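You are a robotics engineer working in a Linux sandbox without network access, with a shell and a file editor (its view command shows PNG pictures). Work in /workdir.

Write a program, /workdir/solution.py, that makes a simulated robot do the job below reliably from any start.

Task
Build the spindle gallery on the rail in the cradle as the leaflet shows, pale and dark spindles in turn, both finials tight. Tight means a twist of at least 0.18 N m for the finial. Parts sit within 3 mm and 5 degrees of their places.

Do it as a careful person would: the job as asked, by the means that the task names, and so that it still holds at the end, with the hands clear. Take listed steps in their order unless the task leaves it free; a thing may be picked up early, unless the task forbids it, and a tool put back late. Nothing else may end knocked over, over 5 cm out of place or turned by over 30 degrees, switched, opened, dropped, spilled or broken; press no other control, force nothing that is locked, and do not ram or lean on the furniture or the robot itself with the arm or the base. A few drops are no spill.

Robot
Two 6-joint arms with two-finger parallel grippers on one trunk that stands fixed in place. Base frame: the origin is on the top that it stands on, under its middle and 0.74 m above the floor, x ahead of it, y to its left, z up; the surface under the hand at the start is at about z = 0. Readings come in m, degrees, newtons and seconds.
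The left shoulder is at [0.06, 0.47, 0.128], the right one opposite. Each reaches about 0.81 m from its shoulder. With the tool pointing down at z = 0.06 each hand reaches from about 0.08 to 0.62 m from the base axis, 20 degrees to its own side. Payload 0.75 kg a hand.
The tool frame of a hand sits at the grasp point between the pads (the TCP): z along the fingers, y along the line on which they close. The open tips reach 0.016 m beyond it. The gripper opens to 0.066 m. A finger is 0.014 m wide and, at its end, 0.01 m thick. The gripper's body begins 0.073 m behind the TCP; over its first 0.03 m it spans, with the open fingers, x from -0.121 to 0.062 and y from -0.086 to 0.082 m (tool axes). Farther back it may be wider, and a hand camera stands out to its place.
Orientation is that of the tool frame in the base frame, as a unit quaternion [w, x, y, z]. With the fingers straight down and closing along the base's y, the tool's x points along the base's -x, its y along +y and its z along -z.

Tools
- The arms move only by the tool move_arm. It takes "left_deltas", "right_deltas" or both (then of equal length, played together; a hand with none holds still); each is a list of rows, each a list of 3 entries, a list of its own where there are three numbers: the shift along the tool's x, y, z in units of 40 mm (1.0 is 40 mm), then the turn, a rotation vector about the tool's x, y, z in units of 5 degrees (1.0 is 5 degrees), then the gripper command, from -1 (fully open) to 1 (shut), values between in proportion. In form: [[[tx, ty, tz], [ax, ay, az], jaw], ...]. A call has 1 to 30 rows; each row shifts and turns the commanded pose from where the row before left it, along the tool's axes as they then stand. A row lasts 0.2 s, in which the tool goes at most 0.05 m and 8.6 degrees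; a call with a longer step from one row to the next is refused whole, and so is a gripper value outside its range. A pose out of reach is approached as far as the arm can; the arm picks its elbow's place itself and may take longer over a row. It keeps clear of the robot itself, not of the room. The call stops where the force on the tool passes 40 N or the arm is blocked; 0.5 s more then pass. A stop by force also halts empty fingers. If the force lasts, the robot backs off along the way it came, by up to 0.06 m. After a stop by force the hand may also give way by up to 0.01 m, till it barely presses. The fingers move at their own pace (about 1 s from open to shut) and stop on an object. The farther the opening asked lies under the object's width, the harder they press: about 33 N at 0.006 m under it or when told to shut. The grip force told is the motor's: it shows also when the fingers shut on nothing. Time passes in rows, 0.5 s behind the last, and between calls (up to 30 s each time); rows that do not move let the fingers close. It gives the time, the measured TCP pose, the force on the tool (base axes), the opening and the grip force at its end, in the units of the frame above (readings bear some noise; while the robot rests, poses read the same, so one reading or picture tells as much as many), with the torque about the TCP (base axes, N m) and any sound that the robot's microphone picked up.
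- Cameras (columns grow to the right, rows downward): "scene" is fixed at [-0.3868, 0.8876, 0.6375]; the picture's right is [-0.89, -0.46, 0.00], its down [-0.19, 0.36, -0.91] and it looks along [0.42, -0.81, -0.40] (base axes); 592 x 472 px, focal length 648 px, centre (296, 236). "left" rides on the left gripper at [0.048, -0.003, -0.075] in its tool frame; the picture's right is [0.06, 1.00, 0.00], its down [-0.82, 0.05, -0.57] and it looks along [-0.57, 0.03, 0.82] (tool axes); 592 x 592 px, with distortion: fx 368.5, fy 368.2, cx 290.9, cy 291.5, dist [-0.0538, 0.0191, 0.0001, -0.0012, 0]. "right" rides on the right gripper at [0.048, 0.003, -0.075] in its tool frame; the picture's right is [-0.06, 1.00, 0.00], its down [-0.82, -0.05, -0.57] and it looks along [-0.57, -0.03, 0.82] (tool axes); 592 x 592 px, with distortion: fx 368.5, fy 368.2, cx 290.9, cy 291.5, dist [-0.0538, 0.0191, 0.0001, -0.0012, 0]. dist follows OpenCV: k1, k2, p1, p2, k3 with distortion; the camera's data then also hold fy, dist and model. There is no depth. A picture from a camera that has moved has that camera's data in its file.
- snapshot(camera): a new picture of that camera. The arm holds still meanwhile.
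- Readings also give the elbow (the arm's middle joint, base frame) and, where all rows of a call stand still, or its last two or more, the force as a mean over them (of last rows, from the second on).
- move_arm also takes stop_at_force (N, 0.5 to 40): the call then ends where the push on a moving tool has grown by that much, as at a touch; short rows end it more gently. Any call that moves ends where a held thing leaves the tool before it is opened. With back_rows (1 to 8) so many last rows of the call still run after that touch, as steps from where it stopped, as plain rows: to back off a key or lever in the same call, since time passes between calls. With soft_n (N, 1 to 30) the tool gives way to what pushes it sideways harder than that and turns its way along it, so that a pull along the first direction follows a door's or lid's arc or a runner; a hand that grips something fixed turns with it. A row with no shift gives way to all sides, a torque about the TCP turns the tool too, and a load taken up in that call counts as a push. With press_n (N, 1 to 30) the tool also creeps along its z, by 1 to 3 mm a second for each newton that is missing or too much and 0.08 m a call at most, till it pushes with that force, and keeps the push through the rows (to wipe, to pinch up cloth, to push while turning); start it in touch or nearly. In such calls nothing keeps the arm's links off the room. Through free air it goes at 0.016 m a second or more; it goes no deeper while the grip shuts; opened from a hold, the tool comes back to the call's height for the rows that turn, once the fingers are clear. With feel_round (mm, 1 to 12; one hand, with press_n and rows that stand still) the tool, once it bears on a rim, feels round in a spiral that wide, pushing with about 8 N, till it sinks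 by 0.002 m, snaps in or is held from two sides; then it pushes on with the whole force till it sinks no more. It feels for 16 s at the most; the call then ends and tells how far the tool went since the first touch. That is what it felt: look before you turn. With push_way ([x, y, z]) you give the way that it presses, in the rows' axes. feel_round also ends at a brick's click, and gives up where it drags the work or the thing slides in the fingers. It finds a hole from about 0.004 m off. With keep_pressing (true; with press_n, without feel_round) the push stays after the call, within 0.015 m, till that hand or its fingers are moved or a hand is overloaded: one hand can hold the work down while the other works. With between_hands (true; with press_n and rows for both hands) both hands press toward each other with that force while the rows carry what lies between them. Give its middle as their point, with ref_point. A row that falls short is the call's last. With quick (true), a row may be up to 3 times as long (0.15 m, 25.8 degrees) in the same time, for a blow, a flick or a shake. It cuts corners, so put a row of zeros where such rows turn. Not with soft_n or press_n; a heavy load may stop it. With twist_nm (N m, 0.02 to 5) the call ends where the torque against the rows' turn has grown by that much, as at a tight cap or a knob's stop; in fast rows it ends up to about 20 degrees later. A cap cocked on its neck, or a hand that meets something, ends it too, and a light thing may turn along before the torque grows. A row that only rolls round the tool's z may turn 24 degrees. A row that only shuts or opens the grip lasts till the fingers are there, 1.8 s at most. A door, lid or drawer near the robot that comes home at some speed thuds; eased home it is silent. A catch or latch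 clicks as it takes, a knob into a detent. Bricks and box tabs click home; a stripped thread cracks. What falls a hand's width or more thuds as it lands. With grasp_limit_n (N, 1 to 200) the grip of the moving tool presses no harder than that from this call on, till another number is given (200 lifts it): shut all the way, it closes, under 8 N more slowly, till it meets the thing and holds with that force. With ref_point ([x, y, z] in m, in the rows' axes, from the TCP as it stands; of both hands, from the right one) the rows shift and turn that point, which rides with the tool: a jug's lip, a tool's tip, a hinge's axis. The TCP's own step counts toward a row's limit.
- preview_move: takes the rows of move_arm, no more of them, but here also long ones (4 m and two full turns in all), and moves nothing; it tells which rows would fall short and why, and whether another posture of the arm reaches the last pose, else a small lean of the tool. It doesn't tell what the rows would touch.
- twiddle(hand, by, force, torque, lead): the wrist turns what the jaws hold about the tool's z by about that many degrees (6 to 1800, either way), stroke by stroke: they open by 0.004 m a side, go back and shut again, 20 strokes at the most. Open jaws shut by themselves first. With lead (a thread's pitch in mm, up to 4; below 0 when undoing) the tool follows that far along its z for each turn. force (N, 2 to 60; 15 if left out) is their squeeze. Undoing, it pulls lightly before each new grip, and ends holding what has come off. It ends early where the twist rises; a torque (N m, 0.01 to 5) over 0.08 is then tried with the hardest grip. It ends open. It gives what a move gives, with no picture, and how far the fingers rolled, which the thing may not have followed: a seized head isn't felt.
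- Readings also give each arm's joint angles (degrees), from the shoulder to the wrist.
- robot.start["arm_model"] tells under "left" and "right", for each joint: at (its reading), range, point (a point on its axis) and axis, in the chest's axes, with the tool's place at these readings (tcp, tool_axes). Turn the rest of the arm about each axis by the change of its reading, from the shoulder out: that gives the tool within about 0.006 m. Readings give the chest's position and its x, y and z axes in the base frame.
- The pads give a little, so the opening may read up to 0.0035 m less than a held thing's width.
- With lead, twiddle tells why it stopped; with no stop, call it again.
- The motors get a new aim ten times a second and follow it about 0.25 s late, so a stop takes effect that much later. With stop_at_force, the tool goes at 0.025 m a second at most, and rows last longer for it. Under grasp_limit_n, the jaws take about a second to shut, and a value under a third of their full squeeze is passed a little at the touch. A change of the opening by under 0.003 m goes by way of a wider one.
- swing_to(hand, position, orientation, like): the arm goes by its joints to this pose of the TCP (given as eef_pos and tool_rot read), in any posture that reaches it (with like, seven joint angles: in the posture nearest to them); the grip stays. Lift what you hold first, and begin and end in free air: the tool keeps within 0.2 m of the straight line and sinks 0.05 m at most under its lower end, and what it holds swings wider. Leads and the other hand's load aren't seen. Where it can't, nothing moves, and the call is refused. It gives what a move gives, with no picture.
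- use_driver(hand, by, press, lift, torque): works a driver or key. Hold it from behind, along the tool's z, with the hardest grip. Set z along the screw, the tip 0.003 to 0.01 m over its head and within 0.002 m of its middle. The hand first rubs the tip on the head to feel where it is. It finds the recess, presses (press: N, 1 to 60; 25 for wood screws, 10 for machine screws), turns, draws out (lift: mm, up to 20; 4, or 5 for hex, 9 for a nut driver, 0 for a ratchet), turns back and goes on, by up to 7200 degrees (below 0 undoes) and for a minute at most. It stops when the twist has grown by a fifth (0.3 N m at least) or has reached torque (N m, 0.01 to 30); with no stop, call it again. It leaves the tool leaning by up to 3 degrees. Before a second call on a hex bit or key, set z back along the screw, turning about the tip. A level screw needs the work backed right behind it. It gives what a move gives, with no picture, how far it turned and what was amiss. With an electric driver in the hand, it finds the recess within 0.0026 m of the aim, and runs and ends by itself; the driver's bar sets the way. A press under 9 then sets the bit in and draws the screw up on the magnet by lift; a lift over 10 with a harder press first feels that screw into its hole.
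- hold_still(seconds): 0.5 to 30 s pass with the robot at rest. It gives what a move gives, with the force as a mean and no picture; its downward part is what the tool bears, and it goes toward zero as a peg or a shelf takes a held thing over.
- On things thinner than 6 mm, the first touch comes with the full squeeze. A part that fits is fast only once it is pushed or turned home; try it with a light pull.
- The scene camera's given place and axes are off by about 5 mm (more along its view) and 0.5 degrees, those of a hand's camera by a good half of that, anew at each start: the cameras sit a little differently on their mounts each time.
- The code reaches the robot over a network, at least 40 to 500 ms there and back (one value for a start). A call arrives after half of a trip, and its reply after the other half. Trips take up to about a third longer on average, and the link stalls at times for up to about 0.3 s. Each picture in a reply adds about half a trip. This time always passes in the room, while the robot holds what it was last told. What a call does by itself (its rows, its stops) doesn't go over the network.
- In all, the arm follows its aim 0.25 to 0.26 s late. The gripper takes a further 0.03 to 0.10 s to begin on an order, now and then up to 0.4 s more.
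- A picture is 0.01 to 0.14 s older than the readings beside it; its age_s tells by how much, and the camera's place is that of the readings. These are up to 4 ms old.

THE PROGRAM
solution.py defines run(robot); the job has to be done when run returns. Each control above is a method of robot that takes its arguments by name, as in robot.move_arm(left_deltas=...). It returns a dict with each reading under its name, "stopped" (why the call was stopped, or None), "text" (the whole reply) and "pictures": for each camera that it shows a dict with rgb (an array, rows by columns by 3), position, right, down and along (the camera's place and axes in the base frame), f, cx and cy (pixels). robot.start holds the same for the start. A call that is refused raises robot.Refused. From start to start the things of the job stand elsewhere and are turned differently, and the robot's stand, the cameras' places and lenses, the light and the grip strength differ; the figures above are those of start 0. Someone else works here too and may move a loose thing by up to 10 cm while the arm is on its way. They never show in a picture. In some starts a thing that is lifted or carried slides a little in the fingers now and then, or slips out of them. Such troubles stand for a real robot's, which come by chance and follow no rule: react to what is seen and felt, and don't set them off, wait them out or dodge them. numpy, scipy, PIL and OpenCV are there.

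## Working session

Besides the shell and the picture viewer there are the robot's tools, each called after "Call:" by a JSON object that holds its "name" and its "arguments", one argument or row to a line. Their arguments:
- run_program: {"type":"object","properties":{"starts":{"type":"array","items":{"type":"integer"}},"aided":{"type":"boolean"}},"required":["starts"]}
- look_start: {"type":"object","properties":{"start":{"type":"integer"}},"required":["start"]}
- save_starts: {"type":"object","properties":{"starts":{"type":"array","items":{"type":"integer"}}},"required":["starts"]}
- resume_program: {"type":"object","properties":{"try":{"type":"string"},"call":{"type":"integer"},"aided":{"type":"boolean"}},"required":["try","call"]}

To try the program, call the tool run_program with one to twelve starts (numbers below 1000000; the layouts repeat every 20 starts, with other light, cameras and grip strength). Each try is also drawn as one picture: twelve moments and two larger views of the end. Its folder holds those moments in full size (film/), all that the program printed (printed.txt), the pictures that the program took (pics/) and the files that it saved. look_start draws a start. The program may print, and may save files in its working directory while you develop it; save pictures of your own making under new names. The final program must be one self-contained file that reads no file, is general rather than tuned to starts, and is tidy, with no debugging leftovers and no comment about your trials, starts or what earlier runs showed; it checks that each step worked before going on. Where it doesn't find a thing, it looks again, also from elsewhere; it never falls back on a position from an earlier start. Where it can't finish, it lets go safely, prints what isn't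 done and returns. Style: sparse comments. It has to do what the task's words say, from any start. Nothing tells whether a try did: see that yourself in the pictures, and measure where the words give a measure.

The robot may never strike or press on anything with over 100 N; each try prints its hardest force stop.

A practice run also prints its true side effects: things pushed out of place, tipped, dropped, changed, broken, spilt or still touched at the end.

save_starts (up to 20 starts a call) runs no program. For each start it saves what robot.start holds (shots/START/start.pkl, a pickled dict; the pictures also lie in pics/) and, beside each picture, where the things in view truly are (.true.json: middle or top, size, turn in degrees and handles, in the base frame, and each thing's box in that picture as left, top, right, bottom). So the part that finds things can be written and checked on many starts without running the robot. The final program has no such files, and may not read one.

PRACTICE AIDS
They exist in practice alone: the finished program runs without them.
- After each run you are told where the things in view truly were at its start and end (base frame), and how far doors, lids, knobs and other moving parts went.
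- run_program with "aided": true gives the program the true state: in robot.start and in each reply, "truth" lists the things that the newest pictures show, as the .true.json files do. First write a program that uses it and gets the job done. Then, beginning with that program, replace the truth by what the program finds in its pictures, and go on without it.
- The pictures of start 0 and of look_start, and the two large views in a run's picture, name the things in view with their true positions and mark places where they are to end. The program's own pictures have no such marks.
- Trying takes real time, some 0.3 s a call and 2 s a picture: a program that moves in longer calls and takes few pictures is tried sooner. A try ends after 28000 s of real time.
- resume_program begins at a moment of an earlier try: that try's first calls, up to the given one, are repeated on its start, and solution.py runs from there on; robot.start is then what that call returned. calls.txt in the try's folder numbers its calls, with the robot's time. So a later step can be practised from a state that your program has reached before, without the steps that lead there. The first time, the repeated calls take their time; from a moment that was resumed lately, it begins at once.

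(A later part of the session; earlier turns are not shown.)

Call:
{"name": "run_program", "arguments": {
  "starts": [152,141,142,143,144,145,147,148,149,150,153,172]
}}

```text
start 152: the program ran to its end; ended at 924 s after 562 calls; force stops 0; side effects: none; picture: runs/028_start152/film.png
truly, at the start (base frame, m): top rail middle [0.143, -0.133, 0.008], turned -96.0 degrees; pale spindle middle [0.129, 0.277, 0.047], turned -61.0 degrees; dark spindle middle [0.164, 0.214, 0.047], turned -61.0 degrees; pale spindle middle [0.146, 0.245, 0.047], turned -61.0 degrees; dark spindle middle [0.181, 0.182, 0.047], turned -61.0 degrees; pale spindle middle [0.213, 0.241, 0.047], turned -61.0 degrees; dark spindle middle [0.178, 0.304, 0.047], turned -61.0 degrees; pale spindle middle [0.195, 0.272, 0.047], turned -61.0 degrees; corner post middle [0.211, -0.357, 0.054], turned -97.0 degrees; corner post middle [0.202, -0.427, 0.054], turned -97.0 degrees; finial middle [0.329, -0.442, 0.018], turned -61.0 degrees; finial middle [0.466, -0.286, 0.018], turned 124.0 degrees; leaflet middle [0.437, -0.03, 0.133], turned -84.0 degrees; bottom rail middle [0.24, -0.088, 0.018], turned -90.0 degrees; spindle rack middle [0.18, 0.243, 0.01], turned -61.0 degrees; post rack middle [0.206, -0.392, 0.01], turned -97.0 degrees
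truly, at the end (base frame, m): top rail middle [0.24, -0.087, 0.091], turned -90.0 degrees; pale spindle middle [0.24, -0.177, 0.055], turned -89.0 degrees; dark spindle middle [0.24, -0.088, 0.055], turned -76.0 degrees; pale spindle middle [0.24, -0.117, 0.055], turned -90.0 degrees; dark spindle middle [0.24, -0.027, 0.055], turned -90.0 degrees; pale spindle middle [0.24, 0.002, 0.055], turned -90.0 degrees; dark spindle middle [0.24, -0.148, 0.055], turned -104.0 degrees; pale spindle middle [0.24, -0.058, 0.055], turned -90.0 degrees; corner post middle [0.24, -0.215, 0.062], turned -2.0 degrees; corner post middle [0.24, 0.04, 0.062], turned -2.0 degrees; finial middle [0.24, 0.04, 0.117], turned -16.0 degrees; finial middle [0.24, -0.215, 0.117], turned -13.0 degrees; post rack middle [0.206, -0.393, 0.01], turned -97.0 degrees; spindle rack middle [0.177, 0.245, 0.01], turned -62.0 degrees
real 1711 cpu 175 looks 186

start 141: the program ran to its end; ended at 848 s after 555 calls; force stops 0; side effects: none; picture: runs/028_start141/film.png
truly, at the start (base frame, m): top rail middle [0.319, -0.037, 0.008], turned -91.0 degrees; pale spindle middle [0.203, 0.267, 0.047], turned -57.0 degrees; dark spindle middle [0.242, 0.207, 0.047], turned -57.0 degrees; pale spindle middle [0.222, 0.237, 0.047], turned -57.0 degrees; dark spindle middle [0.261, 0.177, 0.047], turned -57.0 degrees; pale spindle middle [0.289, 0.237, 0.047], turned -57.0 degrees; dark spindle middle [0.25, 0.298, 0.047], turned -57.0 degrees; pale spindle middle [0.269, 0.268, 0.047], turned -57.0 degrees; corner post middle [0.266, -0.328, 0.054], turned -94.0 degrees; corner post middle [0.261, -0.398, 0.054], turned -94.0 degrees; finial middle [0.351, -0.261, 0.018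], turned -21.0 degrees; finial middle [0.38, -0.339, 0.018], turned 8.0 degrees; leaflet middle [0.492, -0.085, 0.133], turned -92.0 degrees; bottom rail middle [0.24, -0.088, 0.018], turned -90.0 degrees; spindle rack middle [0.255, 0.237, 0.01], turned -57.0 degrees; post rack middle [0.263, -0.363, 0.01], turned -94.0 degrees
truly, at the end (base frame, m): top rail middle [0.241, -0.087, 0.091], turned -90.0 degrees; pale spindle middle [0.24, -0.177, 0.055], turned -121.0 degrees; dark spindle middle [0.24, -0.147, 0.055], turned -122.0 degrees; pale spindle middle [0.24, -0.117, 0.055], turned -107.0 degrees; dark spindle middle [0.24, -0.087, 0.055], turned -90.0 degrees; pale spindle middle [0.24, -0.057, 0.055], turned -90.0 degrees; dark spindle middle [0.24, -0.027, 0.055], turned 123.0 degrees; pale spindle middle [0.24, 0.003, 0.055], turned -89.0 degrees; corner post middle [0.24, -0.216, 0.062], turned -2.0 degrees; corner post middle [0.24, 0.041, 0.062], turned -2.0 degrees; finial middle [0.24, 0.041, 0.117], turned -11.0 degrees; finial middle [0.241, -0.216, 0.117], turned 61.0 degrees; post rack middle [0.261, -0.363, 0.01], turned -95.0 degrees; spindle rack middle [0.254, 0.243, 0.01], turned -58.0 degrees; guide disc middle [0.31, -0.818, 0.006], turned -90.0 degrees
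! shifted 113 dark held 0.82 [-1.3 -0.3  2.7 -0.4 -0.5 -0. ]
! shifted 115 dark held 0.81 [-1.2 -0.1  4.2  0.5 -1.7 -0. ]
real 1714 cpu 188 looks 200

start 142: the program ran to its end; ended at 940 s after 554 calls; force stops 0; side effects: none; picture: runs/028_start142/film.png
truly, at the start (base frame, m): top rail middle [0.458, -0.118, 0.008], turned -85.0 degrees; pale spindle middle [0.266, 0.274, 0.047], turned -122.0 degrees; dark spindle middle [0.228, 0.213, 0.047], turned -122.0 degrees; pale spindle middle [0.247, 0.244, 0.047], turned -122.0 degrees; dark spindle middle [0.209, 0.183, 0.047], turned -122.0 degrees; pale spindle middle [0.275, 0.184, 0.047], turned -122.0 degrees; dark spindle middle [0.314, 0.244, 0.047], turned -122.0 degrees; pale spindle middle [0.294, 0.214, 0.047], turned -122.0 degrees; corner post middle [0.406, -0.37, 0.054], turned -117.0 degrees; corner post middle [0.374, -0.432, 0.054], turned -117.0 degrees; finial middle [0.221, -0.45, 0.018], turned 32.0 degrees; finial middle [0.168, -0.274, 0.018], turned 161.0 degrees; bottom rail middle [0.34, -0.088, 0.018], turned -90.0 degrees; spindle rack middle [0.261, 0.214, 0.01], turned -122.0 degrees; leaflet middle [0.603, -0.117, 0.133], turned -91.0 degrees; post rack middle [0.39, -0.401, 0.01], turned -117.0 degrees
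truly, at the end (base frame, m): top rail middle [0.34, -0.088, 0.091], turned -90.0 degrees; pale spindle middle [0.34, -0.117, 0.055], turned -74.0 degrees; dark spindle middle [0.34, -0.028, 0.055], turned -146.0 degrees; pale spindle middle [0.34, -0.058, 0.055], turned -90.0 degrees; dark spindle middle [0.34, -0.147, 0.055], turned 124.0 degrees; pale spindle middle [0.34, -0.177, 0.055], turned 91.0 degrees; dark spindle middle [0.34, -0.087, 0.055], turned -135.0 degrees; pale spindle middle [0.34, 0.002, 0.055], turned -89.0 degrees; corner post middle [0.34, -0.215, 0.062], turned -92.0 degrees; corner post middle [0.34, 0.041, 0.062], turned -2.0 degrees; finial middle [0.341, -0.215, 0.117], turned 40.0 degrees; finial middle [0.34, 0.041, 0.117], turned 139.0 degrees; post rack middle [0.39, -0.402, 0.01], turned -118.0 degrees; spindle rack middle [0.258, 0.216, 0.01], turned -122.0 degrees
! shifted 186 finial  0.69 [-0.5  0.4 -0.6  0.2  0.3 -0. ]
! shifted 190 finial  0.73 [-0.6  0.5 -0.6  0.3  0.4 -0. ]
real 1836 cpu 205 looks 202

start 143: the program ran to its end; ended at 850 s after 563 calls; force stops 0; side effects: none; picture: runs/028_start143/film.png
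truly, at the start (base frame, m): top rail middle [0.365, -0.194, 0.008], turned -92.0 degrees; pale spindle middle [0.314, 0.263, 0.047], turned -91.0 degrees; dark spindle middle [0.313, 0.191, 0.047], turned -91.0 degrees; pale spindle middle [0.313, 0.227, 0.047], turned -91.0 degrees; dark spindle middle [0.312, 0.155, 0.047], turned -91.0 degrees; pale spindle middle [0.369, 0.19, 0.047], turned -91.0 degrees; dark spindle middle [0.37, 0.262, 0.047], turned -91.0 degrees; pale spindle middle [0.369, 0.226, 0.047], turned -91.0 degrees; corner post middle [0.288, -0.353, 0.054], turned -116.0 degrees; corner post middle [0.257, -0.416, 0.054], turned -116.0 degrees; finial middle [0.153, -0.108, 0.018], turned -19.0 degrees; finial middle [0.5, -0.364, 0.018], turned 175.0 degrees; spindle rack middle [0.341, 0.209, 0.01], turned -91.0 degrees; leaflet middle [0.523, 0.04, 0.133], turned -86.0 degrees; bottom rail middle [0.29, -0.088, 0.018], turned -90.0 degrees; post rack middle [0.272, -0.385, 0.01], turned -116.0 degrees
truly, at the end (base frame, m): top rail middle [0.29, -0.087, 0.091], turned -90.0 degrees; pale spindle middle [0.29, -0.177, 0.055], turned -77.0 degrees; dark spindle middle [0.29, -0.087, 0.055], turned -104.0 degrees; pale spindle middle [0.29, -0.117, 0.055], turned -88.0 degrees; pale spindle middle [0.29, -0.057, 0.055], turned -75.0 degrees; dark spindle middle [0.29, -0.147, 0.055], turned -180.0 degrees; corner post middle [0.29, -0.216, 0.062], turned -2.0 degrees; finial middle [0.29, 0.041, 0.117], turned -55.0 degrees; finial middle [0.291, -0.216, 0.117], turned -132.0 degrees; post rack middle [0.269, -0.386, 0.01], turned -115.0 degrees; spindle rack middle [0.338, 0.21, 0.01], turned -91.0 degrees
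! retry top rail [[1.6, 0.1, 15.8], [1.4, 0.7, 24.3]]
! shifted 141 top rail held 0.76 [-1.   0.   3.5  0.1  4.4  0. ]
! tenons
! shifted 192 finial  0.74 [-0.3  0.8 -1.5  0.5  0.1 -0. ]
real 1698 cpu 191 looks 210

start 144: the program ran to its end; ended at 793 s after 532 calls; force stops 0; side effects: none; picture: runs/028_start144/film.png
truly, at the start (base frame, m): top rail middle [0.389, -0.061, 0.008], turned -92.0 degrees; pale spindle middle [0.204, 0.305, 0.047], turned -51.0 degrees; dark spindle middle [0.249, 0.249, 0.047], turned -51.0 degrees; pale spindle middle [0.226, 0.277, 0.047], turned -51.0 degrees; dark spindle middle [0.271, 0.221, 0.047], turned -51.0 degrees; pale spindle middle [0.292, 0.284, 0.047], turned -51.0 degrees; dark spindle middle [0.247, 0.34, 0.047], turned -51.0 degrees; pale spindle middle [0.27, 0.312, 0.047], turned -51.0 degrees; corner post middle [0.2, -0.299, 0.054], turned -59.0 degrees; corner post middle [0.236, -0.359, 0.054], turned -59.0 degrees; finial middle [0.181, -0.166, 0.018], turned 109.0 degrees; finial middle [0.428, -0.401, 0.018], turned -25.0 degrees; bottom rail middle [0.29, -0.038, 0.018], turned -90.0 degrees; leaflet middle [0.539, -0.035, 0.133], turned -94.0 degrees; spindle rack middle [0.259, 0.28, 0.01], turned -51.0 degrees; post rack middle [0.218, -0.329, 0.01], turned -59.0 degrees
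truly, at the end (base frame, m): top rail middle [0.291, -0.038, 0.091], turned -90.0 degrees; pale spindle middle [0.29, -0.127, 0.055], turned -106.0 degrees; dark spindle middle [0.29, 0.023, 0.055], turned -90.0 degrees; pale spindle middle [0.29, -0.067, 0.055], turned -75.0 degrees; dark spindle middle [0.29, -0.037, 0.055], turned -90.0 degrees; pale spindle middle [0.29, 0.052, 0.055], turned -148.0 degrees; dark spindle middle [0.29, -0.097, 0.055], turned -104.0 degrees; pale spindle middle [0.29, -0.007, 0.055], turned -60.0 degrees; corner post middle [0.291, -0.165, 0.062], turned -2.0 degrees; corner post middle [0.29, 0.09, 0.062], turned -2.0 degrees; finial middle [0.29, 0.09, 0.117], turned 59.0 degrees; finial middle [0.291, -0.165, 0.117], turned 33.0 degrees; post rack middle [0.216, -0.329, 0.01], turned -59.0 degrees; spindle rack middle [0.257, 0.284, 0.01], turned -52.0 degrees; guide disc middle [0.36, -0.768, 0.006], turned -90.0 degrees
! shifted 19 post held 0.91 [-0.1  0.   0.3 -0.   1.5  0. ]
! shifted 172 finial  0.8 [-0.3  0.9 -0.9  0.6  0.2 -0. ]
! shifted 185 finial  0.71 [ 0.1  0.5 -0.1  0.4  0.  -0. ]
real 1590 cpu 162 looks 188

start 145: the program ran to its end; ended at 906 s after 566 calls; force stops 0; side effects: none; picture: runs/028_start145/film.png
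truly, at the start (base frame, m): top rail middle [0.435, -0.24, 0.008], turned -101.0 degrees; pale spindle middle [0.369, 0.213, 0.047], turned -67.0 degrees; dark spindle middle [0.397, 0.147, 0.047], turned -67.0 degrees; pale spindle middle [0.383, 0.18, 0.047], turned -67.0 degrees; dark spindle middle [0.411, 0.114, 0.047], turned -67.0 degrees; pale spindle middle [0.448, 0.169, 0.047], turned -67.0 degrees; dark spindle middle [0.42, 0.235, 0.047], turned -67.0 degrees; pale spindle middle [0.434, 0.202, 0.047], turned -67.0 degrees; corner post middle [0.289, -0.364, 0.054], turned -70.0 degrees; corner post middle [0.313, -0.43, 0.054], turned -70.0 degrees; finial middle [0.153, -0.251, 0.018], turned -112.0 degrees; finial middle [0.165, -0.103, 0.018], turned -31.0 degrees; post rack middle [0.301, -0.397, 0.01], turned -70.0 degrees; spindle rack middle [0.416, 0.174, 0.01], turned -67.0 degrees; leaflet middle [0.608, -0.106, 0.133], turned -92.0 degrees; bottom rail middle [0.34, -0.088, 0.018], turned -90.0 degrees
truly, at the end (base frame, m): top rail middle [0.34, -0.088, 0.091], turned -90.0 degrees; pale spindle middle [0.34, -0.178, 0.055], turned -59.0 degrees; dark spindle middle [0.34, -0.088, 0.055], turned -90.0 degrees; pale spindle middle [0.34, -0.118, 0.055], turned -75.0 degrees; dark spindle middle [0.34, -0.028, 0.055], turned -104.0 degrees; pale spindle middle [0.34, -0.058, 0.055], turned -75.0 degrees; dark spindle middle [0.34, -0.148, 0.055], turned -122.0 degrees; pale spindle middle [0.34, 0.003, 0.055], turned -90.0 degrees; corner post middle [0.34, 0.04, 0.062], turned -2.0 degrees; corner post middle [0.34, -0.215, 0.062], turned -92.0 degrees; finial middle [0.34, 0.04, 0.117], turned -143.0 degrees; finial middle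 [0.34, -0.215, 0.117], turned -89.0 degrees; post rack middle [0.301, -0.397, 0.01], turned -70.0 degrees; spindle rack middle [0.41, 0.176, 0.01], turned -66.0 degrees
! shifted 28 post held 0.75 [-0.6 -0.   0.4 -0.1  2.9  0.2]
! retry pale [[2.9, 3.1, 9.9]]
! retry dark [[1.5, 1.3, 7.4]]
! shifted 202 finial  0.81 [-0.8  0.4 -0.6  0.3  0.4 -0. ]
real 1801 cpu 188 looks 212

start 147: the program ran to its end; ended at 956 s after 576 calls; force stops 0; side effects: none; picture: runs/028_start147/film.png
truly, at the start (base frame, m): top rail middle [0.38, 0.059, 0.008], turned -93.0 degrees; pale spindle middle [0.239, 0.402, 0.047], turned -89.0 degrees; dark spindle middle [0.24, 0.33, 0.047], turned -89.0 degrees; pale spindle middle [0.239, 0.366, 0.047], turned -89.0 degrees; dark spindle middle [0.24, 0.294, 0.047], turned -89.0 degrees; pale spindle middle [0.296, 0.331, 0.047], turned -89.0 degrees; dark spindle middle [0.295, 0.403, 0.047], turned -89.0 degrees; pale spindle middle [0.295, 0.367, 0.047], turned -89.0 degrees; corner post middle [0.252, -0.218, 0.054], turned -124.0 degrees; corner post middle [0.213, -0.276, 0.054], turned -124.0 degrees; finial middle [0.274, -0.39, 0.018], turned -53.0 degrees; bottom rail middle [0.29, 0.012, 0.018], turned -90.0 degrees; leaflet middle [0.538, -0.065, 0.133], turned -85.0 degrees; spindle rack middle [0.267, 0.348, 0.01], turned -89.0 degrees; post rack middle [0.232, -0.247, 0.01], turned -124.0 degrees
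truly, at the end (base frame, m): top rail middle [0.29, 0.013, 0.091], turned -90.0 degrees; pale spindle middle [0.29, -0.077, 0.055], turned -104.0 degrees; dark spindle middle [0.29, 0.073, 0.055], turned -149.0 degrees; pale spindle middle [0.29, 0.043, 0.055], turned -60.0 degrees; dark spindle middle [0.29, 0.013, 0.055], turned -114.0 degrees; pale spindle middle [0.29, -0.017, 0.055], turned -90.0 degrees; dark spindle middle [0.29, -0.047, 0.055], turned -165.0 degrees; pale spindle middle [0.29, 0.103, 0.055], turned -90.0 degrees; corner post middle [0.29, -0.115, 0.062], turned -92.0 degrees; finial middle [0.291, -0.115, 0.117], turned 1.0 degrees; finial middle [0.29, 0.14, 0.117], turned -88.0 degrees; spindle rack middle [0.262, 0.35, 0.01], turned -89.0 degrees; post rack middle [0.232, -0.247, 0.01], turned -124.0 degrees; guide disc middle [0.36, -0.718, 0.006], turned -90.0 degrees; rubber drum middle [0.36, -0.818, 0.025], turned -90.0 degrees
! shifted 15 post held 0.86 [  3.   -0.  -12.8   0.1   1.8  -0.1]
! shifted 20 post  0.85 [ 0.2 -0.  -0.5 -0.1  2.  -0. ]
! shifted 60 pale held 0.82 [ 1.6  0.7 -2.1  1.1  1.4  0. ]
! retry finial [[-1.9, -1.1, 8.6]]
! shifted 191 finial  0.76 [-0.   0.5 -0.   0.4 -0.1 -0. ]
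real 1740 cpu 172 looks 196

start 148: the program ran to its end; ended at 942 s after 525 calls; force stops 0; side effects: none; picture: runs/028_start148/film.png
truly, at the start (base frame, m): top rail middle [0.375, -0.046, 0.008], turned -86.0 degrees; pale spindle middle [0.283, 0.3, 0.047], turned -88.0 degrees; dark spindle middle [0.285, 0.228, 0.047], turned -88.0 degrees; pale spindle middle [0.284, 0.264, 0.047], turned -88.0 degrees; dark spindle middle [0.286, 0.192, 0.047], turned -88.0 degrees; pale spindle middle [0.341, 0.23, 0.047], turned -88.0 degrees; dark spindle middle [0.339, 0.302, 0.047], turned -88.0 degrees; pale spindle middle [0.34, 0.266, 0.047], turned -88.0 degrees; corner post middle [0.237, -0.296, 0.054], turned -87.0 degrees; corner post middle [0.241, -0.366, 0.054], turned -87.0 degrees; finial middle [0.523, -0.223, 0.018], turned -44.0 degrees; bottom rail middle [0.29, -0.038, 0.018], turned -90.0 degrees; spindle rack middle [0.312, 0.247, 0.01], turned -88.0 degrees; leaflet middle [0.526, 0.069, 0.133], turned -89.0 degrees; post rack middle [0.239, -0.331, 0.01], turned -87.0 degrees
truly, at the end (base frame, m): top rail middle [0.29, -0.037, 0.091], turned -90.0 degrees; pale spindle middle [0.29, -0.127, 0.055], turned -89.0 degrees; dark spindle middle [0.29, 0.023, 0.055], turned -135.0 degrees; pale spindle middle [0.29, -0.067, 0.055], turned -92.0 degrees; dark spindle middle [0.29, -0.037, 0.055], turned -90.0 degrees; pale spindle middle [0.29, 0.052, 0.055], turned -149.0 degrees; dark spindle middle [0.29, -0.097, 0.055], turned 179.0 degrees; pale spindle middle [0.29, -0.007, 0.055], turned -104.0 degrees; corner post middle [0.29, -0.165, 0.062], turned -2.0 degrees; corner post middle [0.29,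 0.091, 0.062], turned -2.0 degrees; finial middle [0.29, 0.091, 0.117], turned 57.0 degrees; finial middle [0.291, -0.165, 0.117], turned 154.0 degrees; post rack middle [0.239, -0.331, 0.01], turned -87.0 degrees; spindle rack middle [0.31, 0.249, 0.01], turned -88.0 degrees; guide disc middle [0.36, -0.768, 0.006], turned -90.0 degrees
! shifted 175 finial  0.75 [-0.5  0.7 -0.8  0.5  0.2  0. ]
real 1761 cpu 175 looks 191

start 149: the program ran to its end; ended at 917 s after 524 calls; force stops 0; side effects: none; picture: runs/028_start149/film.png
truly, at the start (base frame, m): top rail middle [0.123, 0.194, 0.008], turned 68.0 degrees; pale spindle middle [0.323, 0.327, 0.047], turned -93.0 degrees; dark spindle middle [0.319, 0.255, 0.047], turned -93.0 degrees; pale spindle middle [0.321, 0.291, 0.047], turned -93.0 degrees; dark spindle middle [0.317, 0.219, 0.047], turned -93.0 degrees; pale spindle middle [0.375, 0.252, 0.047], turned -93.0 degrees; dark spindle middle [0.379, 0.324, 0.047], turned -93.0 degrees; pale spindle middle [0.377, 0.288, 0.047], turned -93.0 degrees; corner post middle [0.393, -0.205, 0.054], turned -87.0 degrees; corner post middle [0.397, -0.275, 0.054], turned -87.0 degrees; finial middle [0.191, -0.207, 0.018], turned 64.0 degrees; finial middle [0.192, -0.083, 0.018], turned 42.0 degrees; bottom rail middle [0.29, 0.012, 0.018], turned -90.0 degrees; leaflet middle [0.529, 0.064, 0.133], turned -86.0 degrees; spindle rack middle [0.348, 0.272, 0.01], turned -93.0 degrees; post rack middle [0.395, -0.24, 0.01], turned -87.0 degrees
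truly, at the end (base frame, m): top rail middle [0.29, 0.012, 0.091], turned 90.0 degrees; pale spindle middle [0.29, -0.078, 0.055], turned -105.0 degrees; dark spindle middle [0.29, 0.072, 0.055], turned -146.0 degrees; pale spindle middle [0.29, 0.043, 0.055], turned -59.0 degrees; dark spindle middle [0.29, 0.012, 0.055], turned -90.0 degrees; pale spindle middle [0.29, -0.017, 0.055], turned -14.0 degrees; dark spindle middle [0.29, -0.047, 0.055], turned 167.0 degrees; pale spindle middle [0.29, 0.102, 0.055], turned -90.0 degrees; corner post middle [0.29, 0.14, 0.062], turned -2.0 degrees; corner post middle [0.29, -0.116, 0.062], turned -2.0 degrees; finial middle [0.29, -0.116, 0.117], turned 62.0 degrees; finial middle [0.29, 0.14, 0.117], turned 95.0 degrees; spindle rack middle [0.346, 0.273, 0.01], turned -94.0 degrees; post rack middle [0.394, -0.243, 0.01], turned -87.0 degrees; guide disc middle [0.36, -0.718, 0.006], turned -90.0 degrees
! shifted 19 post held 0.89 [ 0.1  0.   0.1 -0.   0.8 -0.1]
! shifted 20 post  0.91 [ 0.3  0.1 -0.5  0.1  1.3 -0. ]
! shifted 59 pale  0.88 [ 0.2  0.1 -0.2  0.3 -2.1  0. ]
! tenons
! Trouble: the finial is not where it was
! shifted 181 finial  0.75 [-0.3  0.8 -1.   0.5  0.1  0. ]
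! shifted 187 finial  0.77 [-0.3  0.7 -0.8  0.4  0.2  0. ]
real 1726 cpu 180 looks 195

start 150: the program ran to its end; ended at 1211 s after 580 calls; force stops 0; side effects: none; picture: runs/028_start150/film.png
truly, at the start (base frame, m): top rail middle [0.444, 0.064, 0.008], turned 91.0 degrees; pale spindle middle [0.323, 0.252, 0.047], turned -85.0 degrees; dark spindle middle [0.329, 0.181, 0.047], turned -85.0 degrees; pale spindle middle [0.326, 0.217, 0.047], turned -85.0 degrees; dark spindle middle [0.332, 0.145, 0.047], turned -85.0 degrees; pale spindle middle [0.385, 0.186, 0.047], turned -85.0 degrees; dark spindle middle [0.378, 0.257, 0.047], turned -85.0 degrees; pale spindle middle [0.382, 0.222, 0.047], turned -85.0 degrees; corner post middle [0.341, -0.375, 0.054], turned -106.0 degrees; corner post middle [0.321, -0.442, 0.054], turned -106.0 degrees; finial middle [0.242, -0.081, 0.018], turned -104.0 degrees; finial middle [0.174, -0.188, 0.018], turned 144.0 degrees; bottom rail middle [0.34, -0.088, 0.018], turned -90.0 degrees; spindle rack middle [0.355, 0.201, 0.01], turned -85.0 degrees; leaflet middle [0.589, -0.114, 0.133], turned -90.0 degrees; post rack middle [0.331, -0.409, 0.01], turned -106.0 degrees
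truly, at the end (base frame, m): top rail middle [0.341, -0.087, 0.091], turned 90.0 degrees; pale spindle middle [0.34, -0.177, 0.055], turned -78.0 degrees; dark spindle middle [0.34, -0.087, 0.055], turned -85.0 degrees; pale spindle middle [0.34, -0.117, 0.055], turned -76.0 degrees; dark spindle middle [0.34, -0.027, 0.055], turned -121.0 degrees; pale spindle middle [0.34, -0.057, 0.055], turned 138.0 degrees; dark spindle middle [0.34, -0.147, 0.055], turned -135.0 degrees; pale spindle middle [0.34, 0.003, 0.055], turned -89.0 degrees; corner post middle [0.34, -0.215, 0.062], turned -92.0 degrees; corner post middle [0.34, 0.041, 0.062], turned -2.0 degrees; finial middle [0.34, 0.041, 0.117], turned 131.0 degrees; finial middle [0.341, -0.215, 0.117], turned 97.0 degrees; post rack middle [0.33, -0.409, 0.01], turned -106.0 degrees; spindle rack middle [0.351, 0.201, 0.01], turned -84.0 degrees
! shifted 29 post held 0.81 [-0.7  0.2  0.3  0.6  2.6  0.1]
! retry dark [[3.2, -0.6, 9.5]]
! shifted 196 finial  0.73 [-0.7  0.5 -1.1  0.3  0.3 -0. ]
! shifted 198 finial  0.78 [-0.6  0.3 -0.7  0.3  0.4 -0. ]
real 2002 cpu 192 looks 214

start 153: the program ran to its end; ended at 782 s after 539 calls; force stops 0; side effects: none; picture: runs/028_start153/film.png
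truly, at the start (base frame, m): top rail middle [0.38, -0.009, 0.008], turned -90.0 degrees; pale spindle middle [0.129, 0.278, 0.047], turned -78.0 degrees; dark spindle middle [0.144, 0.208, 0.047], turned -78.0 degrees; pale spindle middle [0.137, 0.243, 0.047], turned -78.0 degrees; dark spindle middle [0.152, 0.173, 0.047], turned -78.0 degrees; pale spindle middle [0.199, 0.22, 0.047], turned -78.0 degrees; dark spindle middle [0.184, 0.29, 0.047], turned -78.0 degrees; pale spindle middle [0.192, 0.255, 0.047], turned -78.0 degrees; corner post middle [0.373, -0.292, 0.054], turned -108.0 degrees; corner post middle [0.352, -0.358, 0.054], turned -108.0 degrees; finial middle [0.146, -0.283, 0.018], turned 40.0 degrees; finial middle [0.097, -0.097, 0.018], turned -143.0 degrees; bottom rail middle [0.29, -0.038, 0.018], turned -90.0 degrees; leaflet middle [0.546, -0.014, 0.133], turned -85.0 degrees; spindle rack middle [0.168, 0.231, 0.01], turned -78.0 degrees; post rack middle [0.362, -0.325, 0.01], turned -108.0 degrees
truly, at the end (base frame, m): top rail middle [0.29, -0.037, 0.091], turned -90.0 degrees; pale spindle middle [0.29, -0.127, 0.055], turned -102.0 degrees; dark spindle middle [0.29, 0.023, 0.055], turned -89.0 degrees; pale spindle middle [0.29, -0.067, 0.055], turned -89.0 degrees; dark spindle middle [0.29, -0.037, 0.055], turned -90.0 degrees; pale spindle middle [0.29, 0.053, 0.055], turned -149.0 degrees; dark spindle middle [0.29, -0.097, 0.055], turned -89.0 degrees; pale spindle middle [0.29, -0.007, 0.055], turned -120.0 degrees; corner post middle [0.291, -0.165, 0.062], turned -92.0 degrees; corner post middle [0.29, 0.091, 0.062], turned -2.0 degrees; finial middle [0.291, -0.165, 0.117], turned 38.0 degrees; finial middle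 [0.29, 0.091, 0.117], turned -176.0 degrees; post rack middle [0.362, -0.326, 0.01], turned -107.0 degrees; spindle rack middle [0.165, 0.236, 0.01], turned -77.0 degrees; guide disc middle [0.36, -0.768, 0.006], turned -90.0 degrees
real 1576 cpu 167 looks 190

start 172: the program ran to its end; ended at 1005 s after 590 calls; force stops 0; side effects: none; picture: runs/028_start172/film.png
truly, at the start (base frame, m): top rail middle [0.143, -0.133, 0.008], turned -96.0 degrees; pale spindle middle [0.129, 0.277, 0.047], turned -61.0 degrees; dark spindle middle [0.164, 0.214, 0.047], turned -61.0 degrees; pale spindle middle [0.146, 0.245, 0.047], turned -61.0 degrees; dark spindle middle [0.181, 0.182, 0.047], turned -61.0 degrees; pale spindle middle [0.213, 0.241, 0.047], turned -61.0 degrees; dark spindle middle [0.178, 0.304, 0.047], turned -61.0 degrees; pale spindle middle [0.195, 0.272, 0.047], turned -61.0 degrees; corner post middle [0.211, -0.357, 0.054], turned -97.0 degrees; corner post middle [0.202, -0.427, 0.054], turned -97.0 degrees; finial middle [0.329, -0.442, 0.018], turned -61.0 degrees; finial middle [0.466, -0.286, 0.018], turned 124.0 degrees; leaflet middle [0.437, -0.03, 0.133], turned -84.0 degrees; bottom rail middle [0.24, -0.088, 0.018], turned -90.0 degrees; spindle rack middle [0.18, 0.243, 0.01], turned -61.0 degrees; post rack middle [0.206, -0.392, 0.01], turned -97.0 degrees
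truly, at the end (base frame, m): top rail middle [0.24, -0.087, 0.091], turned -90.0 degrees; pale spindle middle [0.24, -0.177, 0.055], turned -89.0 degrees; dark spindle middle [0.24, -0.087, 0.055], turned -77.0 degrees; pale spindle middle [0.24, -0.117, 0.055], turned -89.0 degrees; dark spindle middle [0.24, -0.027, 0.055], turned -90.0 degrees; pale spindle middle [0.24, 0.003, 0.055], turned -90.0 degrees; dark spindle middle [0.24, -0.147, 0.055], turned -103.0 degrees; pale spindle middle [0.24, -0.057, 0.055], turned -90.0 degrees; corner post middle [0.24, -0.216, 0.062], turned -2.0 degrees; corner post middle [0.24, 0.041, 0.062], turned -2.0 degrees; finial middle [0.24, 0.041, 0.117], turned 11.0 degrees; finial middle [0.24, -0.216, 0.117], turned -96.0 degrees; post rack middle [0.206, -0.392, 0.01], turned -98.0 degrees; spindle rack middle [0.18, 0.248, 0.01], turned -60.0 degrees
! shifted 111 top rail  0.31 [ 0. -0.  0. -0. -0.  0.]
! Trouble: the top rail is not where it was
real 1782 cpu 184 looks 198
```

View /workdir/runs/028_start143/film.png

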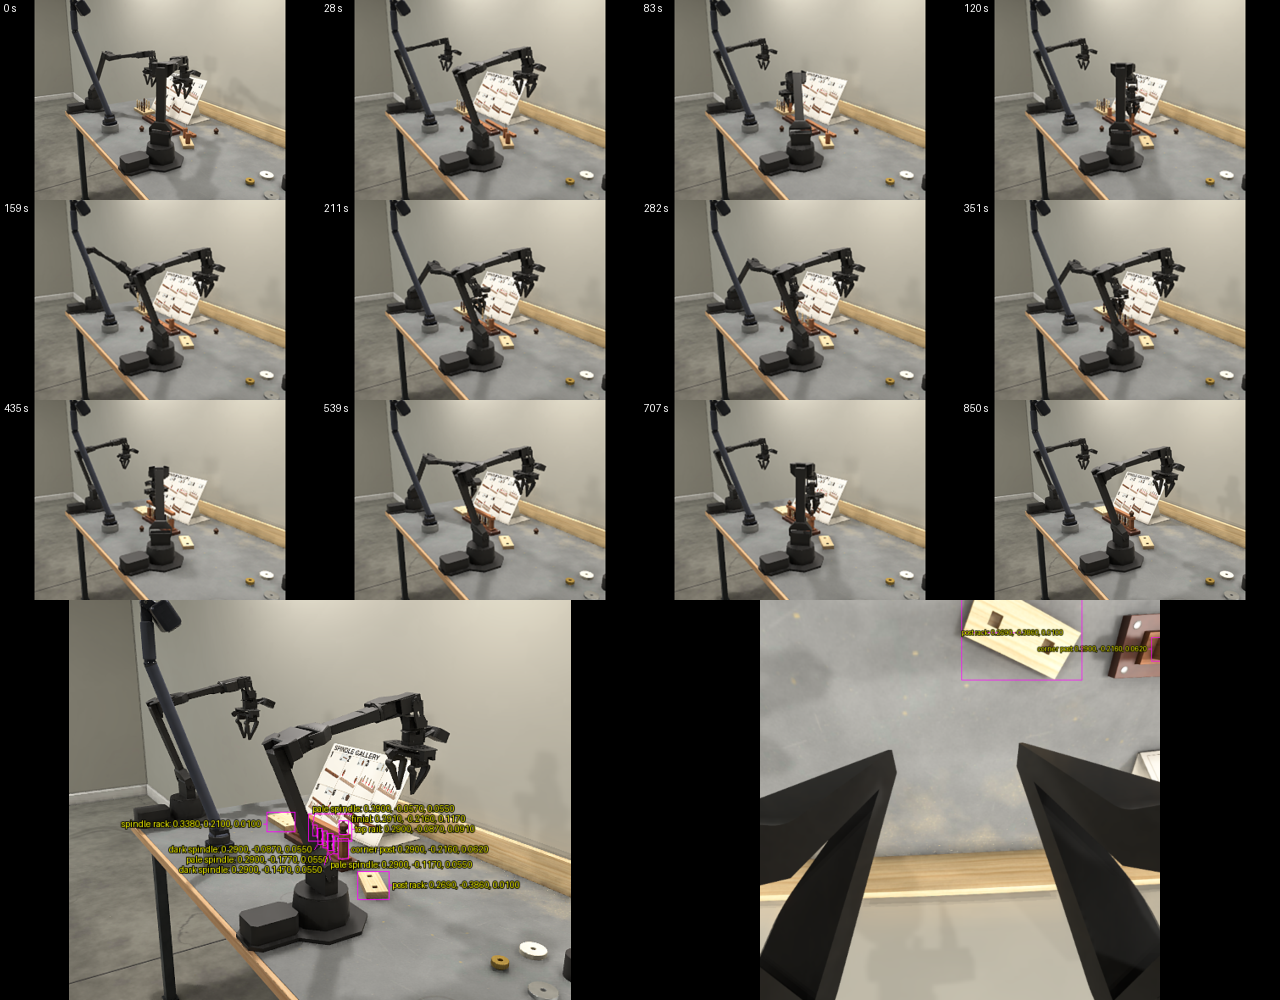

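```bash
cd /workdir; cp -r src /tmp/src_028; cat dev/sc.py; python dev/sc.py 028 2>&1 | cut -c1-220 | head -60; ls runs/028_start143 | grep -v "^v\|^st"
```

```text
import sys,re,glob
for d in sorted(glob.glob(f'runs/{sys.argv[1]}_*')):
    out=[];new=False
    for l in open(d+'/dbg.txt'):
        if l.startswith('## finial') : out.append('\n     ')
        m=re.match(r'\s+roll (-?\d+) (\{.*?\}) q5 (\S+) T \[(.*?)\].*? w \S+ ?(.*)',l)
        if m and int(m[1])>0:
            k='P' if 'press' in m[2] else 'T' if 'step' in m[2] else 's'
            out.append(k+(f'{m[1]}' if int(m[1])<290 and k!='T' else '')+(f'!{float(m[3])+150:.0f}' if m[5] else ''));new=True
        m=re.match(r'##   finial at (\S+) hand off \[(.*)\]',l)
        if m and new: out.append(f'({m[1]},{float(m[2].split()[2]):.0f})');new=False
        if 'pushed' in l and out: out.append('h'+l.split(']]')[0].split(',')[-1].strip())
    print(d[-8:],' '.join(out))
start141 
      
      h4.2 P129 (4.73,-22) s (3.84,-23) s (2.78,-23) s (2.0,-23) s (0.94,-23) s (0.13,-24) s (-0.72,-24) s!250 (-1.47,-23) T!18 
      h3.0 P184 (4.76,-17) s (3.72,-18) s (2.84,-18) s (2.01,-18) s (0.9,-19) s (-0.13,-19) s (-0.96,-17) s!188 (-1.52,-20) T!23
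start142 
      
      h3.9 P118 (3.94,-27) s (3.73,-16) s (3.32,-14) s (2.45,-15) s (0.95,-15) s (-0.05,-14) s (-0.93,-24) s!260 (-1.13,-24) T!18 
      h3.0 P152 (4.7,-23) s (3.18,-22) s (2.05,-22) s (0.28,-21) s (-0.4,-22) s (-1.25,-22) s (-2.2,-23) s!236 (-2.89,-23) T!30
start143 
      
      h4.1 P127 (4.64,-24) s (3.8,-23) s (3.0,-24) s (2.2,-24) s (1.5,-24) s (0.81,-22) s (-0.35,-21) s!253 (-1.01,-22) T!14 
      h3.4 P195 (4.26,-19) s (2.51,-19) s (1.83,-18) s (0.62,-21) s (0.02,-19) s (-0.91,-20) s (-1.75,-20) s!184 (-2.35,-20) T!23
start144 
      
      h4.8 P119 (4.77,-22) s (3.84,-23) s (3.07,-22) s (2.1,-21) s (1.49,-22) s (0.52,-22) s (-0.59,-21) s!254 (-1.03,-20) T!23 
      h3.6 P185 (4.08,-18) s (2.37,-20) s (1.78,-20) s (1.05,-19) s (0.43,-20) s (-0.48,-20) s (-1.5,-19) s!182 (-2.31,-21) T!27
start145 
      
      h4.5 P122 (4.47,-22) s (3.96,-23) s (3.23,-24) s (2.52,-22) s (1.8,-23) s (0.96,-22) s (0.09,-23) s!275 (-0.6,-23) T!20 
      h3.6 P153 (4.57,-21) s (3.55,-20) s (2.58,-20) s (1.46,-20) s (-0.29,-20) s (-1.13,-19) s (-1.92,-20) s!224 (-2.7,-19) T!23
start147 
      
      h4.6 P115 (4.33,-20) s (3.25,-22) s (2.56,-22) s (2.1,-22) s (1.51,-22) s (0.92,-22) s (0.35,-22) s!262 (-0.55,-22) T!21 
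      h8.7 h3.4 P186 (4.56,-18) s (3.65,-20) s (2.67,-20) s (1.68,-20) s (0.87,-20) s (-0.23,-20) s (-1.14,-20) s!178 (-1.73,-21) T!36
start148 
      
      h4.1 P117 (4.49,-22) s (3.62,-23) s (2.91,-21) s (1.78,-21) s (0.84,-23) s (0.16,-22) s (-0.85,-23) s!264 (-1.45,-24) T!26 
      h3.5 P174 (4.01,-20) s (2.21,-22) s (1.22,-20) s (0.62,-22) s (-0.15,-22) s (-0.92,-20) s (-1.83,-22) s!201 (-2.25,-21) T!14
start149 
      h4.2 P112 (4.43,-20) s (3.76,-19) s (3.09,-20) s (2.14,-20) s (1.31,-21) s (0.53,-21) s (-0.28,-20) s!275 (-1.22,-21) T!40 
      
      h3.1 P185 (4.79,-25) s (4.3,-20) s (2.87,-20) s (2.22,-20) s (1.36,-19) s (-0.15,-21) s (-0.74,-19) s!193 (-1.28,-20) T!26
start150 
      
      h7.1 P119 (4.67,-20) s (3.68,-16) s (2.99,-16) s (2.06,-25) s (1.2,-24) s (0.6,-25) s (-0.32,-24) s!261 (-1.21,-26) T!23 
      h3.6 P152 (5.21,-20) s (3.51,-20) s (1.95,-20) s (0.93,-20) s (0.27,-20) s (-0.9,-19) s (-1.6,-19) s!232 (-2.09,-21) T!20
start152 
      
      h4.3 P123 (4.31,-22) s (3.71,-24) s (2.96,-24) s (2.21,-22) s (1.35,-22) s (0.43,-22) s (-0.36,-22) s!258 (-1.1,-24) T!12 
      
      h3.3 P182 (4.49,-18) s (3.4,-20) s (2.47,-20) s (1.63,-20) s (0.83,-19) s (-0.31,-19) s (-0.87,-20) s!198 (-1.7,-20) T!32
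start153 
      h4.3 P119 (4.34,-20) s (3.4,-20) s (2.8,-21) s (1.9,-20) s (1.26,-18) s (0.43,-22) s (-0.45,-21) s!269 (-1.11,-24) T!33 
      h3.3 P184 (4.8,-22) s (4.25,-18) s (3.08,-21) s (2.15,-20) s (1.14,-20) s (-0.2,-21) s (-0.69,-19) s!196 (-1.14,-20) T!24
start172 
      
      h3.7 P124 (4.55,-21) s (4.04,-24) s (3.32,-26) s (2.69,-24) s (2.02,-24) s (1.22,-24) s (0.37,-23) s!260 (-0.53,-24) T!43 
      
      h3.5 P183 (4.37,-21) s (3.64,-20) s (2.57,-19) s (1.65,-21) s (0.57,-21) s (-0.15,-20) s (-1.14,-20) s!182 (-1.45,-20) T!25
calls.txt
dbg.txt
film
film.png
moves.txt
pics
printed.txt
solution.py
```

```bash
cd /workdir; grep -n "Trouble" -B9 -A22 runs/028_start172/dbg.txt | cut -c1-170; grep -n "^## [a-z]" runs/028_start150/dbg.txt; grep "^look" runs/028_start150/dbg.txt | awk '{if(p&&$5-p>14)print $2,$5-p; p=$5}' | tr '\n' ';'; tail -1 runs/028_start150/calls.txt
```

```text
552-   send r 19  -> [ 136.  -132.4  143.4] F [1.1, 0.4, 2.7] w 32.2 
553-   send r 1  -> [ 135.9 -132.7  142.2] F [0.2, 0.0, 2.1] w 42.2 
554-look 110 right t 478.7 at [ 136.6 -131.9  142.8] w 42.2
555-   fit 110 top rail  1.0 [1. 1.] 173 step [ 3.12  2.79 -1.49  0.1   0.06  0.06] sd [0.98 0.07 0.74 0.31 0.31 0.06]
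556-   send r 8  -> [ 134.2 -129.5   55.4] F [0.3, 0.5, 2.3] w 42.2 
557-look 111 right t 481.8 at [ 133.9 -129.1   55. ] w 42.2
558-   fit 111 top rail  0.01 [0.01 0.12] 236 step [ 5.62 -1.73  2.36 -0.09 -0.91 -0.11] sd [2.01 0.72 1.06 0.31 0.32 0.69]
559-   fit 111 top rail  0.31 [0.89 0.21] 213 step [ 2.47 18.63 -0.04  0.04  0.04  0.17] sd [3.13 0.07 0.3  0.31 0.28 0.06]
560-## ! shifted 111 top rail  0.31 [ 0. -0.  0. -0. -0.  0.]
561:## ! Trouble: the top rail is not where it was
562-   send r 1  -> [ 134.1 -129.8   53.3] F [-0.4, -1.4, 1.3] w 52.0 
563-   send r 6  -> [ 133.6 -131.2  123.5] F [0.0, 1.1, -4.0] w 52.0 
564-   send r 18  -> [ 203.9 -197.5  299.4] F [2.8, 5.2, 2.9] w 52.0 
565-   send r 1  -> [ 204.  -197.7  299.5] F [2.6, 4.5, 3.4] w 66.0 
566-look 112 right t 492.6 at [ 203.9 -197.3  298.9] w 66.0
567-   fit 112 rail  0.84 [0.85 0.74] 908 step [-1.7  -0.62  0.72 -0.15  0.08  0.1 ] sd [0.27 0.17 0.64 0.13 0.14 0.08]
568-   send r 3  -> [ 168.6 -140.6  299.2] F [-0.5, -4.9, -4.0] w 66.0 
569-look 113 right t 496.0 at [ 168.6 -139.   299.7] w 66.0
570-   fit 113 rail  0.88 [0.88 0.81] 921 step [-0.36  0.77  0.14  0.06 -0.01  0.02] sd [0.21 0.2  0.57 0.14 0.13 0.08]
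571-   fit 113 top rail  0.1 [0.1  0.03] 258 step [ 0.04 -0.05  1.15 -0.01 -0.06 -0.07] sd [0.43 0.37 1.12 0.33 0.31 0.19]
572-##   guess top rail [233. -87.  91.  -0.   0.  90.] [0.  0.1]
573-   fit 113 top rail  1.0 [1. 1.] 132 step [ 4.23  2.65 -0.29 -0.02  0.06  0.28] sd [0.24 0.08 0.4  0.22 0.19 0.04]
574-##   guess top rail [125. -60.   8.  -0.   0.  84.] [0. 1.]
575-locate top rail True [125.2 -60.4   8. ] 84.3
576-## top rail right 0.5 lean 0 [ 0.  0. 91.]
577-   send r 19  -> [124.4 -60.2 144.8] F [0.7, 0.7, 2.8] w 66.0 
578-   send r 1  -> [124.4 -60.1 144.1] F [0.8, -0.2, 2.4] w 41.7 
579-look 114 right t 506.6 at [124.4 -61.5 144.2] w 41.7
580-   fit 114 top rail  1.0 [1. 1.] 172 step [ 1.35  0.8  -1.98  0.06  0.17 -0.07] sd [1.01 0.08 0.79 0.41 0.31 0.06]
581-   send r 8  -> [124.2 -57.8  58.2] F [0.5, 1.3, 2.4] w 41.7 
582-look 115 right t 509.8 at [124.1 -58.   57.7] w 41.7
583-   fit 115 top rail  1.0 [1. 1.] 229 step [ 0.57  0.27  0.26 -0.02 -0.15 -0.02] sd [0.96 0.05 0.3  0.37 0.22 0.04]
53:## post right 4.4 lean 15 [128.   0.  62.]
110:## post right 0.3 lean 0 [-128.    0.   62.]
157:## pale left 14.3 lean 40 [-90.   0.  55.]
217:## pale left 9.1 lean 30 [-30.   0.  55.]
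267:## pale left 6.5 lean 20 [30.  0. 55.]
328:## pale left 3.2 lean 0 [90.  0. 55.]
377:## dark left 15.4 lean 10 [60.  0. 55.]
485:## dark right 0.7 lean 0 [-60.   0.  55.]
535:## dark left 12.3 lean 25 [ 0.  0. 55.]
599:## dark left 7.4 lean 10 [60.  0. 55.]
660:## top rail left 8.3 lean 30 [ 0.  0. 91.]
726:## finial right 8.9 lean 0 [180. -30.  18.]
755:## finial left 0.7 lean 0 [128.   0. 117.]
946:## finial right 0.2 lean 0 [-128.    0.  117.]
9 24.7;31 17.2;96 15.8;106 15.1;146 21.3;153 14.6;165 14.1;171 14.3;173 15;176 14.1;178 14.6;184 15.5;197 15.4;200 14.6;202 15.8;204 16.4;206 15;209 15;211 15.3;580 1210.3 s move_arm
```

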